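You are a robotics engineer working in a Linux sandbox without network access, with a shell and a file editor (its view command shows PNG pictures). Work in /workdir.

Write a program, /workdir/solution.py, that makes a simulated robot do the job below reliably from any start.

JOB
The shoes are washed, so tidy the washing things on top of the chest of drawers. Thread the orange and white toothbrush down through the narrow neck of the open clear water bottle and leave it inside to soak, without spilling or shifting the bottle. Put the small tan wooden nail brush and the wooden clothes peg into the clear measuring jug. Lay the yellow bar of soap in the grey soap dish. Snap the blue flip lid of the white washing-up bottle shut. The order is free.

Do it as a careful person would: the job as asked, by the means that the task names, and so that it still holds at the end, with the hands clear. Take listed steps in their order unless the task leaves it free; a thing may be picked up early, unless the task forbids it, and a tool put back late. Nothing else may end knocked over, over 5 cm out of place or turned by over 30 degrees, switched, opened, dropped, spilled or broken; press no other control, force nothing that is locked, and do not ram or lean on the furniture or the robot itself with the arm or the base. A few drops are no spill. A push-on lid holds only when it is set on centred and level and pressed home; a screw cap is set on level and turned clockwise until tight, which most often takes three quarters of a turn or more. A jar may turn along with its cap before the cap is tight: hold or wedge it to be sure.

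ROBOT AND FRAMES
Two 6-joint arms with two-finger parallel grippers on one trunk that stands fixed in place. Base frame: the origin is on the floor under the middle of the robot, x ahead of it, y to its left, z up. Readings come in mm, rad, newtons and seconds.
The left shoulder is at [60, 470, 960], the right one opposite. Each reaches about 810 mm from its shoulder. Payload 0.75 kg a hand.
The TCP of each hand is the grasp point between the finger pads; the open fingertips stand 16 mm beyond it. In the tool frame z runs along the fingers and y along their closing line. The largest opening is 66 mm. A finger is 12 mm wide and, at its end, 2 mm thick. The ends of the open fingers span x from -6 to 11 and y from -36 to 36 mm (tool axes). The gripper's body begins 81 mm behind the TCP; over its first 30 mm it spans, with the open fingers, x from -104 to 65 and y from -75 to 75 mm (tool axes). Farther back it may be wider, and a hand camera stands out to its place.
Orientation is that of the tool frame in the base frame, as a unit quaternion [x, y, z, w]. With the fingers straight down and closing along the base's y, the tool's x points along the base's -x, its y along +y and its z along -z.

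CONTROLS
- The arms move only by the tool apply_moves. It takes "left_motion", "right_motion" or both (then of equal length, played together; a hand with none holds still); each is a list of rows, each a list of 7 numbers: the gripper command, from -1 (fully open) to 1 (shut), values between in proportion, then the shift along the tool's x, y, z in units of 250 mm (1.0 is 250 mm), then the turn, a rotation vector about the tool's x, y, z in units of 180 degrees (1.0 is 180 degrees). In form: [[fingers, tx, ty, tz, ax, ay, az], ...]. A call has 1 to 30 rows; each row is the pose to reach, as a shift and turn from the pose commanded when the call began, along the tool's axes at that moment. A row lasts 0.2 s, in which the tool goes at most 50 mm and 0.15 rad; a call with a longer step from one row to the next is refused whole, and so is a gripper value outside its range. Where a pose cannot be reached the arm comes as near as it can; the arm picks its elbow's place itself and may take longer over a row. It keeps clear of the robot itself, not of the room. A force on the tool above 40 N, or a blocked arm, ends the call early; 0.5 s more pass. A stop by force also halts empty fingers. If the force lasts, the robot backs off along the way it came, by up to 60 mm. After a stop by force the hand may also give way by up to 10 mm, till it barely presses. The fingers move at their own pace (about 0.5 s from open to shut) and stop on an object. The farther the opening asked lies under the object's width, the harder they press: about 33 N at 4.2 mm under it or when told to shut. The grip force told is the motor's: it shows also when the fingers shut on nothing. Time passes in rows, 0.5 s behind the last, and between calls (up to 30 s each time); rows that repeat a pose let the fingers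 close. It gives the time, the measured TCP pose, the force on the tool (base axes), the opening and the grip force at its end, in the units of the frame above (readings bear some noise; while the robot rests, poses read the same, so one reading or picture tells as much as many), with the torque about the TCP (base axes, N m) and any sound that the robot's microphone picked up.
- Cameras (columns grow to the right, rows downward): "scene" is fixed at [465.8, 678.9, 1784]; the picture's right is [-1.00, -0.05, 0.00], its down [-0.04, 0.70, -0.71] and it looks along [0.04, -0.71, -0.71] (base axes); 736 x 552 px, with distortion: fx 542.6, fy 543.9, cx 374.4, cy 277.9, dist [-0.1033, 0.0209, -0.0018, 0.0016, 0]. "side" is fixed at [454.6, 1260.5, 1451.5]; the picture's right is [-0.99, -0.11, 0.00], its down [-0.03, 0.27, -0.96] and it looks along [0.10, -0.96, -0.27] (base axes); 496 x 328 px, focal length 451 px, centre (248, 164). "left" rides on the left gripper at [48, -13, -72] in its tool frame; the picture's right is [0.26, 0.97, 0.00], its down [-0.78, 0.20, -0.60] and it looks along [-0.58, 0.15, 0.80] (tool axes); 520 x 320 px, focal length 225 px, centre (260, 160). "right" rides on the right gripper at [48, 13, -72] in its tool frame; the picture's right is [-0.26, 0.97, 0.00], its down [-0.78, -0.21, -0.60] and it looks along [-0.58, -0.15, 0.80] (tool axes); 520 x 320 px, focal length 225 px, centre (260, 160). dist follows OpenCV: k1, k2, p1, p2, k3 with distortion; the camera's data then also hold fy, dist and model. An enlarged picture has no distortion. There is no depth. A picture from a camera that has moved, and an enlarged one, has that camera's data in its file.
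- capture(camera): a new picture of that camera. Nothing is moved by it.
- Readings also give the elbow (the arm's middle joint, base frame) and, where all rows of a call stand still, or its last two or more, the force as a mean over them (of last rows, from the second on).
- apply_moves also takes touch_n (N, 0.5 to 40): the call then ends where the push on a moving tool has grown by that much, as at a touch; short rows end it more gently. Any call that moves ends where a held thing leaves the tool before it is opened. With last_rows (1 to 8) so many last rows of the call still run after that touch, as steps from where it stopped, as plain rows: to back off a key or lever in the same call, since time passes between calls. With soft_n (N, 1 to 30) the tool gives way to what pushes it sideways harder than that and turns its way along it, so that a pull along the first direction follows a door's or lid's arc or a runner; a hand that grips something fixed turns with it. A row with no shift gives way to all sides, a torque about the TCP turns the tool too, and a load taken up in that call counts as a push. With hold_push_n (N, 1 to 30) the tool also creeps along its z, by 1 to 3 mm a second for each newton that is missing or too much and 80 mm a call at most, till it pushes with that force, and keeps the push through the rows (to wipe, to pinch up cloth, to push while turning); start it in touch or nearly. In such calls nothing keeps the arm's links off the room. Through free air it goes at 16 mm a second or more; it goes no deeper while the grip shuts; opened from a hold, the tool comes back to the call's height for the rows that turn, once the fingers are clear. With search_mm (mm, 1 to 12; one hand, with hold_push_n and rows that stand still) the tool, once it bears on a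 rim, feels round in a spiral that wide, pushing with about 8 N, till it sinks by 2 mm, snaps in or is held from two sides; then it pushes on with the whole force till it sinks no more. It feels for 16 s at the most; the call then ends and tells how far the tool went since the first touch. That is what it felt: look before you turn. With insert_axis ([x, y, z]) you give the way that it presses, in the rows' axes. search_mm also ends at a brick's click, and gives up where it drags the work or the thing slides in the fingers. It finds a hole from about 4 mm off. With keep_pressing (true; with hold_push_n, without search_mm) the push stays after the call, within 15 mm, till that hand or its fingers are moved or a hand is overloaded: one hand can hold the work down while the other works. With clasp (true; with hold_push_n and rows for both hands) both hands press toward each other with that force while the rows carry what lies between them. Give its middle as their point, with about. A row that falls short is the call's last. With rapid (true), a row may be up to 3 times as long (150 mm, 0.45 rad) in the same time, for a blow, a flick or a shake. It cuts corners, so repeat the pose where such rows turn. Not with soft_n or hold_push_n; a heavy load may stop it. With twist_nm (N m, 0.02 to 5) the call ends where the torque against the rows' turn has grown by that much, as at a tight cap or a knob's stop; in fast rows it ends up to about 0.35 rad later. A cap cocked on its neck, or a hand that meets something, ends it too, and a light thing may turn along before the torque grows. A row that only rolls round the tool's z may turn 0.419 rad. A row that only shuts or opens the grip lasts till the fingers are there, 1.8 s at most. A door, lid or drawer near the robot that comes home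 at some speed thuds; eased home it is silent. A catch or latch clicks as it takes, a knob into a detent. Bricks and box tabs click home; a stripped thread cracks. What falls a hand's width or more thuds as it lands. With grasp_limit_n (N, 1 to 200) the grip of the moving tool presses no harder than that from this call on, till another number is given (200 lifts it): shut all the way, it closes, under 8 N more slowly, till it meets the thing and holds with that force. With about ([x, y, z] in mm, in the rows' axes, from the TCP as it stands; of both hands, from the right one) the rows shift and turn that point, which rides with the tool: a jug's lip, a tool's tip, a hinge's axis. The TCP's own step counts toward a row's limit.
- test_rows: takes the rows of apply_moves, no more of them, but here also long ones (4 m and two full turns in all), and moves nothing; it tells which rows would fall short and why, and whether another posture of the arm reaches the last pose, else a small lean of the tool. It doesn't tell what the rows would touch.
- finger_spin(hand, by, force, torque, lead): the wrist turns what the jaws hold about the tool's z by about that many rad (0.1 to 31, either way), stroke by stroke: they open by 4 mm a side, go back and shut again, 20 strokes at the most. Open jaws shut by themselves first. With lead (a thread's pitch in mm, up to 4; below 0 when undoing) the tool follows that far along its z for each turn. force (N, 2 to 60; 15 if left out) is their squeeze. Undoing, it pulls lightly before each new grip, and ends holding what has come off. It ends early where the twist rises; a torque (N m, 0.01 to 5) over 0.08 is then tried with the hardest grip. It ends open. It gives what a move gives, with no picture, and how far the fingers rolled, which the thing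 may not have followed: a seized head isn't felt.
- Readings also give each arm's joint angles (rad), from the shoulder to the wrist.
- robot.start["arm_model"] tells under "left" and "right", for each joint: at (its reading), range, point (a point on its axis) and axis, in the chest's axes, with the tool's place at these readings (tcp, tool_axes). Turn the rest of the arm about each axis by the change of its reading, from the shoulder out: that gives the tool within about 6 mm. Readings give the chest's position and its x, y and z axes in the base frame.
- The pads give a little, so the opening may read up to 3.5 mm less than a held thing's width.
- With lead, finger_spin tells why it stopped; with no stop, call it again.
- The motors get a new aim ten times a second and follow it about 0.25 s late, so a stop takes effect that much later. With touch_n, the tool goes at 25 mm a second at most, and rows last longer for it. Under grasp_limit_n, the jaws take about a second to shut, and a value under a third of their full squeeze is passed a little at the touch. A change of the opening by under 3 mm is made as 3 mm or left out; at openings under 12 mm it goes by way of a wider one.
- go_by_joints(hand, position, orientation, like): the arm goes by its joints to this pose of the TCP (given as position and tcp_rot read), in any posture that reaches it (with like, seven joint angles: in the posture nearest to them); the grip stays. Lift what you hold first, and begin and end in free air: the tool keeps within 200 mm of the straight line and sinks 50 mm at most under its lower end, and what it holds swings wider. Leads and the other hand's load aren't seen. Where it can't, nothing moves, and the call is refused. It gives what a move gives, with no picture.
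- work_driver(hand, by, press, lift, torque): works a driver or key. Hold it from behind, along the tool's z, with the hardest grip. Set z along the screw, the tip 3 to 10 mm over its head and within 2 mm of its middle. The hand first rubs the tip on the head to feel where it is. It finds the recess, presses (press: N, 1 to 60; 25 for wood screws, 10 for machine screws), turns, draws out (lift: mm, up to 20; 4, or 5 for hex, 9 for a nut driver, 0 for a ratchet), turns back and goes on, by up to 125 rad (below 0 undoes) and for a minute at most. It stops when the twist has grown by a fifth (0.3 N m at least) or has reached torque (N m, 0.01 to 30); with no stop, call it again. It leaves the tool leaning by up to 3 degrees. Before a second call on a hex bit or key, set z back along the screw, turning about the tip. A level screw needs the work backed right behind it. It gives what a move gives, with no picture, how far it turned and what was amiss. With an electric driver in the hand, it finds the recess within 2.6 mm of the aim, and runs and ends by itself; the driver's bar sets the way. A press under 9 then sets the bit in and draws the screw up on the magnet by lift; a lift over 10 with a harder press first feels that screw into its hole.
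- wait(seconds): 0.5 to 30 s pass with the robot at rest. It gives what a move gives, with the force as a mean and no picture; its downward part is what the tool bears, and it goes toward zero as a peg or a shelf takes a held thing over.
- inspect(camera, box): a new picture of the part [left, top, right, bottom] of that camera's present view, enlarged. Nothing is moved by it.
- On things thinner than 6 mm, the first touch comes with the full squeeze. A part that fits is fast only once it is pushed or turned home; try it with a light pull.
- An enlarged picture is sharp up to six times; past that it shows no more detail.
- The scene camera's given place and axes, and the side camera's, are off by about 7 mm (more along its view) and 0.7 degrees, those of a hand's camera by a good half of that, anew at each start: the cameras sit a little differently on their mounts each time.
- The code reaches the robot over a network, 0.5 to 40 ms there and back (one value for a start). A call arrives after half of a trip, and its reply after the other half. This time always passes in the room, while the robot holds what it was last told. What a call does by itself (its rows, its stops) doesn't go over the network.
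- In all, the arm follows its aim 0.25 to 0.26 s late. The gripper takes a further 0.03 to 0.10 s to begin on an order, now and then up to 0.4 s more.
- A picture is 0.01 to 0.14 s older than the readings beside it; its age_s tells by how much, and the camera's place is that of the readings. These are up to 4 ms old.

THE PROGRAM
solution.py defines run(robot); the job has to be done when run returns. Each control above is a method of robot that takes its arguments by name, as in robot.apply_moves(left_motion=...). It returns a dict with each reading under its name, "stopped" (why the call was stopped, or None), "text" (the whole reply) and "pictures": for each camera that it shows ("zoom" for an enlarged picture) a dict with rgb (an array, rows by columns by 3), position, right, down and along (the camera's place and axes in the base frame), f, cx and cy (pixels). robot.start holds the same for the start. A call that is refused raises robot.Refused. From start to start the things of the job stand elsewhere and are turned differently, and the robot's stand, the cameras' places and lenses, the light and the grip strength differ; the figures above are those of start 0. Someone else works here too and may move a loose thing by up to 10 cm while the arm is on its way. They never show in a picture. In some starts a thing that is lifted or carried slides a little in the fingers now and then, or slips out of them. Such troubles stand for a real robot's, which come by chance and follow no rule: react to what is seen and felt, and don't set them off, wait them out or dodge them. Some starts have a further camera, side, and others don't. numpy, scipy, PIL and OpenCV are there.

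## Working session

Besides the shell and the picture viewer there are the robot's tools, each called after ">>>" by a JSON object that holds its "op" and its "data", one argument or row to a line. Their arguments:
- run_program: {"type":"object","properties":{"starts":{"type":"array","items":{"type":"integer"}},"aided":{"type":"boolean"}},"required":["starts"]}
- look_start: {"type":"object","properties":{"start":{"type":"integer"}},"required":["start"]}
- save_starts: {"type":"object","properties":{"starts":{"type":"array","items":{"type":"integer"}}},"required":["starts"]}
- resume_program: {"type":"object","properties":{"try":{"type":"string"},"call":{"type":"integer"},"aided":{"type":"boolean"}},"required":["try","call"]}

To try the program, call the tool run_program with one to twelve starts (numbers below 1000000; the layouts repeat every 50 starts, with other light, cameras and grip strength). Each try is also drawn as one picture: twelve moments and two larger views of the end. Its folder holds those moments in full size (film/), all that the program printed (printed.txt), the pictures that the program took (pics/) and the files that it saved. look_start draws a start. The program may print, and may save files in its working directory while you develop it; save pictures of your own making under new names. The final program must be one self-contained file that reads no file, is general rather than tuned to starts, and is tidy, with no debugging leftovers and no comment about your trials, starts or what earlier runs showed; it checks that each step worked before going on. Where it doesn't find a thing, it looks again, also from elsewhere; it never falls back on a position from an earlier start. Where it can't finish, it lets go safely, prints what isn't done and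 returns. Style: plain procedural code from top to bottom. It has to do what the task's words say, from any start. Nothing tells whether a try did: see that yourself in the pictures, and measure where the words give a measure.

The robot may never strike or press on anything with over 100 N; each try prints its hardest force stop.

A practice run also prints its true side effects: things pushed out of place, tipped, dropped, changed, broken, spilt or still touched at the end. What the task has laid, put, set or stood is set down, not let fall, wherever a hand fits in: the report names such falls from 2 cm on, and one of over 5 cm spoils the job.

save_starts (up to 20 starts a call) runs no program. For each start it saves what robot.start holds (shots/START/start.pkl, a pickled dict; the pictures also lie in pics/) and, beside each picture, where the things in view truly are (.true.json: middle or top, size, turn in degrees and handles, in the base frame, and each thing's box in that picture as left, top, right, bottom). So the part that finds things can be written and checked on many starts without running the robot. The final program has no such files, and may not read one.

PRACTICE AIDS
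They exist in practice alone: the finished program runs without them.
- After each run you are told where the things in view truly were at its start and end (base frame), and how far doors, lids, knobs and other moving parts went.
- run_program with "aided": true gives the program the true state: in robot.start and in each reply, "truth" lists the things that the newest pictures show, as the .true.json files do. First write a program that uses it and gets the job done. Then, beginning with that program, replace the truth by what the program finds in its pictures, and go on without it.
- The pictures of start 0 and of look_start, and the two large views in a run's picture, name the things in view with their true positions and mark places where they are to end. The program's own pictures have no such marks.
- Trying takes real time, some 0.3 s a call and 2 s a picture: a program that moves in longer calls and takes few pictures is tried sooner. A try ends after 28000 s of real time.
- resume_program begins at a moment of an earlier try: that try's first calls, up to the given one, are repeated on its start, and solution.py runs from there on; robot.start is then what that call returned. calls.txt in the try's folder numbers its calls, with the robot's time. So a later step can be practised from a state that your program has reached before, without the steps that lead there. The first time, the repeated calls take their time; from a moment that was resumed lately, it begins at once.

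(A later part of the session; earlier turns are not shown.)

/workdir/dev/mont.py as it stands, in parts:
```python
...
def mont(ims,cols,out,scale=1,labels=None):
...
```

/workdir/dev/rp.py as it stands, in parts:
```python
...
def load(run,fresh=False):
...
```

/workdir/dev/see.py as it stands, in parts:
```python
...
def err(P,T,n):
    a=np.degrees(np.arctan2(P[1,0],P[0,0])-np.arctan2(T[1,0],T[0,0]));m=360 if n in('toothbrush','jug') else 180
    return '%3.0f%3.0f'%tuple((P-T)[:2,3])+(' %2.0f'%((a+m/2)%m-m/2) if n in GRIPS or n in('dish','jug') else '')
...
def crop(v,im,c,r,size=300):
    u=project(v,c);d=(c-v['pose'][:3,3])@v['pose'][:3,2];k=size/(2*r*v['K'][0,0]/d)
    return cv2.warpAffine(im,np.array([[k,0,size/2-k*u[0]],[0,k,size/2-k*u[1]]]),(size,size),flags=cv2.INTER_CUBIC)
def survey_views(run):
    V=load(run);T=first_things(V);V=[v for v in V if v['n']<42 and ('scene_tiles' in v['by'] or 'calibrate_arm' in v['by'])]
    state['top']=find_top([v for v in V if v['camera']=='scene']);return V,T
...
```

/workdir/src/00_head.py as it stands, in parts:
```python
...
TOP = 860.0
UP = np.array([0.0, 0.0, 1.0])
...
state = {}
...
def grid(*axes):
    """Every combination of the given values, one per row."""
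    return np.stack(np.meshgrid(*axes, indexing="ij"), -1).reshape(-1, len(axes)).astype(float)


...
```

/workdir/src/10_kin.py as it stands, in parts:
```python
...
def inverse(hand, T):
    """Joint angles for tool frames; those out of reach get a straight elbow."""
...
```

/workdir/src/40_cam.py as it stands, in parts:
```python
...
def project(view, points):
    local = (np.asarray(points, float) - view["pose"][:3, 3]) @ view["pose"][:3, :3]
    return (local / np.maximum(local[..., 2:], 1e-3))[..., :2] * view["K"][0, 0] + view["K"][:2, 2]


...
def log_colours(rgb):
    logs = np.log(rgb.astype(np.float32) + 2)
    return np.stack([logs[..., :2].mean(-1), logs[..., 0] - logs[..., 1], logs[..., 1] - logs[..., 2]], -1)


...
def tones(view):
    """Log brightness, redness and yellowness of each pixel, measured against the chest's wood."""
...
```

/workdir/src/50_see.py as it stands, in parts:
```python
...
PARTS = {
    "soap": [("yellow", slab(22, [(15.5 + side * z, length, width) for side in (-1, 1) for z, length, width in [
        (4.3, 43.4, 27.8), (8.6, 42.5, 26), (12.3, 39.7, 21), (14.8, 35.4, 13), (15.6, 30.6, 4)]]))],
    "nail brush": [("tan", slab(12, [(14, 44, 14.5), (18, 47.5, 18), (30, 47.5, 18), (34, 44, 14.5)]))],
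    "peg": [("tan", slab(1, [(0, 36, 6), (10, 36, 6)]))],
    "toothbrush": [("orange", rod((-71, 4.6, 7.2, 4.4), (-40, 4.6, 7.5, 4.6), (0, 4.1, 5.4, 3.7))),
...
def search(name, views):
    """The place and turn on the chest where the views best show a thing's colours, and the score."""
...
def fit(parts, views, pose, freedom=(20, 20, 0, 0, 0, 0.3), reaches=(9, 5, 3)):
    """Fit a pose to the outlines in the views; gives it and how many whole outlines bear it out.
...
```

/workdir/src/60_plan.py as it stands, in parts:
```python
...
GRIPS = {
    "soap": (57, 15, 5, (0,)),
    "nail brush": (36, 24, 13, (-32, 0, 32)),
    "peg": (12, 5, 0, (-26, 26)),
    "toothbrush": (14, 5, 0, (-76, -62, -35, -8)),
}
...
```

View /workdir/v/a.png

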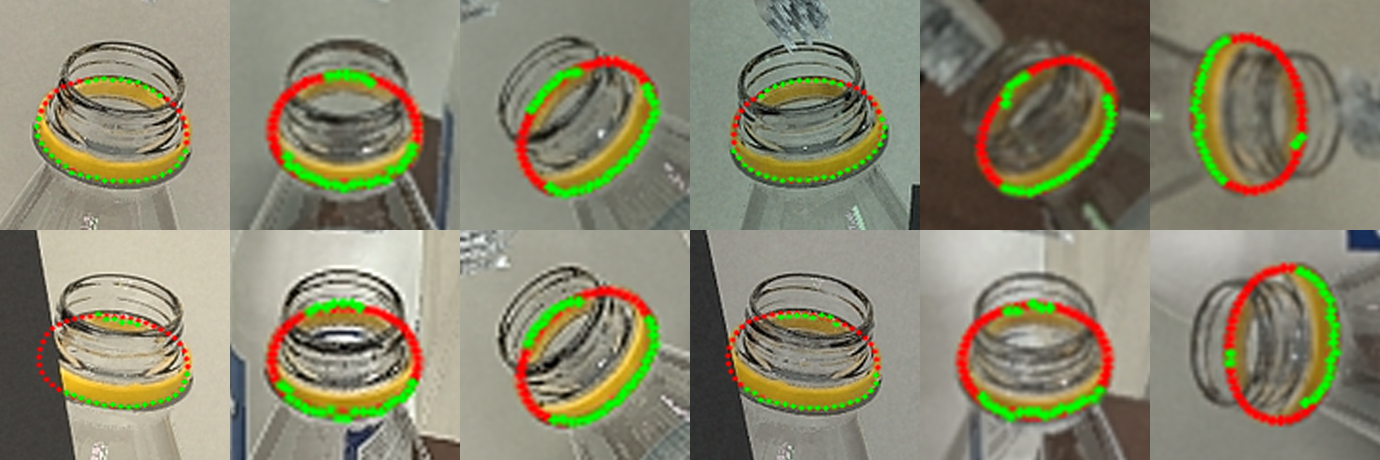

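```bash
cd /workdir && cat > /tmp/a.py <<'E'
import sys;sys.path.insert(0,'/workdir/dev')
from see import *
for run in('009_start11','006_start2','011_start19','011_start11'):
    try: L=pickle.load(open('runs/'+run+'/dev.pkl','rb'))['log']
    except Exception as e: continue
    P={}
    for n,k,r in L:
        for t in r.get('truth',[]):
            if 'tilt' not in t: continue
            p=P.get(t['name']);c=np.array([*t['centre'],t['yaw']])
            if p is not None and abs(c[2]-p[2])<1 and np.linalg.norm((c-p)[:2])>15 and t['foot_top_z'][0]<862: print(run,n,t['name'],p,c)
            P[t['name']]=c
ims=[]
for run in('011_start11','011_start4','011_start1'):
    V=load(run);tiles=[v for v in V if 'scene_tiles' in v['by']][-9:];tiles=[v for v in tiles if v['n']>100]
    for n,z in(('jug',50),('water bottle',120)):
        if n!='jug' and run!='011_start1': continue
        c=state['things'][n][:3,3]+z*UP;v=min(tiles,key=lambda v:np.abs(project(v,c)-[368,275]).max());ims.append(crop(v,bgr(v),c,120,300))
    for v in [v for v in V if v['by'][-4:-2]==['put_in_jug','look']][-2:]: ims.append(crop(v,bgr(v),state['things']['jug'][:3,3]+60*UP,110,300))
mont(ims,5,'v/a.png')
E
python3 /tmp/a.py
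```

```text
009_start11 87 nail brush [355.   8. 877. 122.] [394. -36. 877. 122.]
009_start11 89 nail brush [394. -36. 877. 122.] [411. -55. 877. 122.]
011_start19 97 measuring jug [614. 251. 932.  11.] [530. 300. 932.  13.]
```

View /workdir/v/a.png

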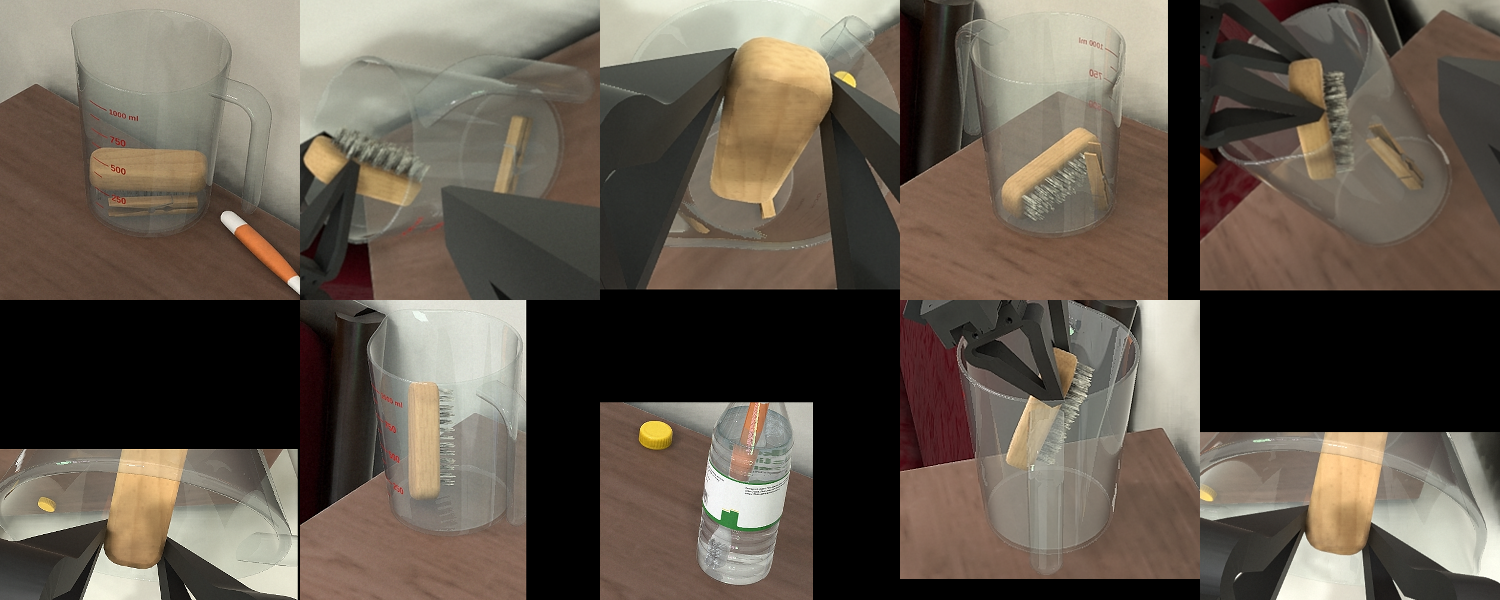

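```bash
cd /workdir && cat >> dev/see.py <<'E'
def merged(tiles):
    P=np.vstack([grid(*state['top'].T,[TOP]),grid([500,state['top'][1,0]-40],[state['top'][0,1]+80,state['top'][1,1]-150],[TOP+230])]);t=tiles[0]
    f=(project(t,P)-t['K'][:2,2])/t['K'][0,0];k=min(np.array([736,552])/np.ptp(f,axis=0));c=-f.min(0)*k
    K=np.array([[k,0,c[0]],[0,k,c[1]],[0,0,1]]);im=np.zeros((552,736,3),np.uint8)
    for t in tiles:
        off=np.mean(log_colours(t['rgb'])[...,0])-state['wood']['scene'][0]-tones(t)[...,0].mean()
        H=K@np.linalg.inv(t['K']);w=cv2.warpPerspective(cv2.GaussianBlur(np.uint8(np.clip(t['rgb']*np.exp(-off-.1),0,255)),(0,0),.6),H,(736,552));m=cv2.warpPerspective(np.ones(t['rgb'].shape[:2]),H,(736,552))>.99;im[m]=w[m]
    return dict(camera='scene',rgb=im,K=K,pose=t['pose'])
E
cat > /tmp/a.py <<'E'
import sys;sys.path.insert(0,'/workdir/dev')
from see import *
print(list(PARTS))
for run in sorted(glob.glob('runs/010*')+glob.glob('runs/011*')):
    V,T=survey_views(run);v=merged([v for v in V if v['camera']=='scene']);s=run[-3:]+' f%d'%v['K'][0,0];state['things']=T;t=time.time()
    for n in PARTS:
        P,sc=search(n,[v]);P,su=fit(PARTS[n],[v],P,(20,20,0,0,0,.3*(n in GRIPS or n=='dish')))
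        s+='|'+err(P,T.get(n,P),n if n!='jug' else '')+' %.2f %.2f'%(sc,su)
    print(s,'%.1fs'%(time.time()-t))
E
python3 /tmp/a.py
```

```text
['soap', 'nail brush', 'peg', 'toothbrush', 'dish', 'jug', 'water bottle', 'washing-up bottle', 'cap']
t12 f1179| -1 -2 -0 0.91 0.98|  0 -2 -0 0.94 1.00|  1 -4 -2 0.79 0.56| -0 -3 -1 0.79 0.92| -0 -3  0 0.96 1.00|  1 -3 0.75 0.60|  0 -3 0.45 0.54|  8 11 0.39 0.06| -0 -3 0.85 0.75 2.1s
t14 f813| -5  2  0 0.93 0.85| -5  1  0 0.97 1.00| -5 -0 -0 0.90 0.90| -5  1 -0 0.79 0.83| -4  1  0 0.95 0.85| -4  1 0.79 0.49| -6  2 0.50 0.61| -6  2 0.64 0.48| -6  2 0.90 1.00 1.8s
t20 f855|  4  1  1 0.94 1.00|  3  1  0 0.91 1.00|  4  2  0 0.87 0.92|  3  1  1 0.78 0.84|  4  2 -0 0.95 0.92|  4  1 0.77 0.52|  3  3 0.50 0.57|  4  3 0.46 0.31|-318-153 0.39 0.33 2.0s
t22 f958|  1 -3 -1 0.93 0.90|  2 -2  0 0.94 1.00|  2 -2 -1 0.76 0.90|  2 -2  0 0.78 0.85|  1 -2 -0 0.94 0.77|  1 -3 0.76 0.53|  1 -2 0.47 0.44| 70131 0.05 0.06|  1 -2 0.91 1.00 1.7s
t37 f888|  5 -4 -1 0.98 1.00|  6 -5 -1 0.27 0.65|-119-157 -17 0.49 0.27|  6 -5 -0 0.78 0.85|  3 -5 -0 0.95 1.00| 12 -4 0.81 0.44|  4 -6 0.50 0.60|  2 -6 0.74 0.58|  6 14 0.36 0.08 1.3s
t47 f1214|  5 -2 -2 0.97 1.00|  7 -2  1 0.86 0.94|  7 -2 -0 0.88 0.52|  4 -1 -1 0.45 0.66|  4 -2 -0 0.94 0.77|  6  1 0.78 0.53|  5 -4 0.40 0.34|  2 -4 0.70 0.71|  4 -4 0.89 0.98 2.1s
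rt6 f909|  1  1 -0 0.92 1.00| -0  1  1 0.98 1.00| -0  1  0 0.92 0.98| -1  2  0 0.74 0.84|  1  1  1 0.95 1.00|  1  2 0.70 0.49|  1  2 0.48 0.44| 15475 0.05 0.01| -0  2 0.93 1.00 2.0s
rt7 f845| -5  0 -0 0.96 1.00| -5  0  1 0.95 1.00| -6 -0  0 0.85 0.90| -5  1 -1 0.64 0.79| -4  1 -0 0.94 1.00| -6  3 0.76 0.56| -5  1 0.40 0.43| -6  1 0.75 0.67|  0  0 0.49 0.98 1.8s
rt1 f949| -2  3  1 0.96 0.98| -2  3  0 0.87 1.00| -2  2 -0 0.72 0.96| -1  4 -1 0.76 0.90| -2  3 -0 0.95 0.88|  7  1 0.72 0.14| -3  3 0.53 0.55| -3  3 0.77 0.54| -2  4 0.86 1.00 1.5s
t11 f872| -3  1 -0 0.98 1.00| -3  1 -1 0.85 0.96| -3  2 -0 0.84 0.79| -3  0  1 0.74 0.79| -3  1 -0 0.95 1.00|  0  3 0.81 0.49| -4  0 0.52 0.54| -4  1 0.74 0.60| -4  0 0.90 1.00 1.6s
t19 f849| -1 -1 -1 0.95 0.94| -0 -1  0 0.92 1.00| -0 -1  0 0.79 0.92| -1 -1 -1 0.79 0.83| -0 -0  0 0.94 0.85|  1 -1 0.79 0.55| -1 -0 0.52 0.53| -2  0 0.62 0.66|-212-147 0.25 0.27 1.9s
rt4 f954| -1 -4 -1 0.88 1.00|  0 -4 -1 0.73 1.00|  2 -3  3 0.86 0.75|  5 -0 -1 0.71 0.74| -1 -5 -0 0.95 1.00|  5 -3 0.79 0.50| -1 -5 0.51 0.49| -2 -6 0.76 0.53| -1 -6 0.83 1.00 1.4s
```

```bash
cd /workdir && cat > /tmp/a.py <<'E'
import sys;sys.path.insert(0,'/workdir/dev')
from see import *
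np.set_printoptions(precision=2)
ims=[];ms=[]
def add(v,c,r):
    t=tones(v);ims.append(crop(v,bgr(v),c,r,220));m=np.zeros_like(v['rgb']);m[...,1]=255*((t[...,2]-.5*t[...,1]>.1)&(t[...,2]>.02)&(t[...,1]>-.25)&(t[...,1]<.14));m[...,2]=255*((t[...,1]>.06)&(t[...,2]>.06));m[...,0]=255*((t[...,2]>.045)&(t[...,1]>-.2)&(t[...,1]<.14)&(t[...,0]>-.5));ms.append(crop(v,m,c,r,220))
for run in('011_start11','011_start4','011_start1'):
    V=load(run);tiles=[v for v in V if 'scene_tiles' in v['by']][-9:];tiles=[v for v in tiles if v['n']>100]
    for n,z in(('jug',50),('water bottle',160)):
        if n!='jug' and run!='011_start1': continue
        c=state['things'][n][:3,3]+z*UP;v=min(tiles,key=lambda v:np.abs(project(v,c)-[368,275]).max());add(v,c,110)
    for v in [v for v in V if v['by'][-4:-2]==['put_in_jug','look']][-2:-1]: add(v,state['things']['jug'][:3,3]+60*UP,110)
mont(ims+ms,len(ims),'v/a.png')
V=load('011_start19');L=state['log']
for n,k,r in L:
    if n in(288,289,290,291,292,293) or 143<n<153: print(n,k,[(t['centre'],t['tilt']) for t in r.get('truth',[]) if t['name']==('nail brush' if n>200 else 'clothes peg')],r.get('heard'))
for v in V:
    if v['n'] in(360,366): print(inverse('left',v['tool']['left']))
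E
python3 /tmp/a.py
```

```text
144 inspect [([380.0, 740.0, 991.0], 30)] None
145 inspect [([380.0, 740.0, 991.0], 30)] None
146 inspect [([380.0, 740.0, 991.0], 30)] None
147 inspect [([380.0, 740.0, 991.0], 30)] None
148 apply_moves [([380.0, 740.0, 992.0], 30)] None
149 capture [([380.0, 740.0, 992.0], 30)] None
150 apply_moves [([379.0, 740.0, 992.0], 30)] None
151 apply_moves [([371.0, 729.0, 460.0], 3)] thud, thud
152 capture [([371.0, 729.0, 460.0], 3)] None
288 apply_moves [([359.0, 235.0, 933.0], 2)] None
289 apply_moves [([543.0, 170.0, 922.0], 3)] None
290 apply_moves [([543.0, 173.0, 878.0], 3)] None
291 apply_moves [([543.0, 173.0, 877.0], 0)] None
292 apply_moves [([543.0, 173.0, 877.0], 0)] None
293 apply_moves [([543.0, 173.0, 877.0], 0)] None
[-0.78  0.58  0.66  1.05  0.7  -0.97]
[-0.77  0.76  0.36  0.74  0.91 -0.65]
```

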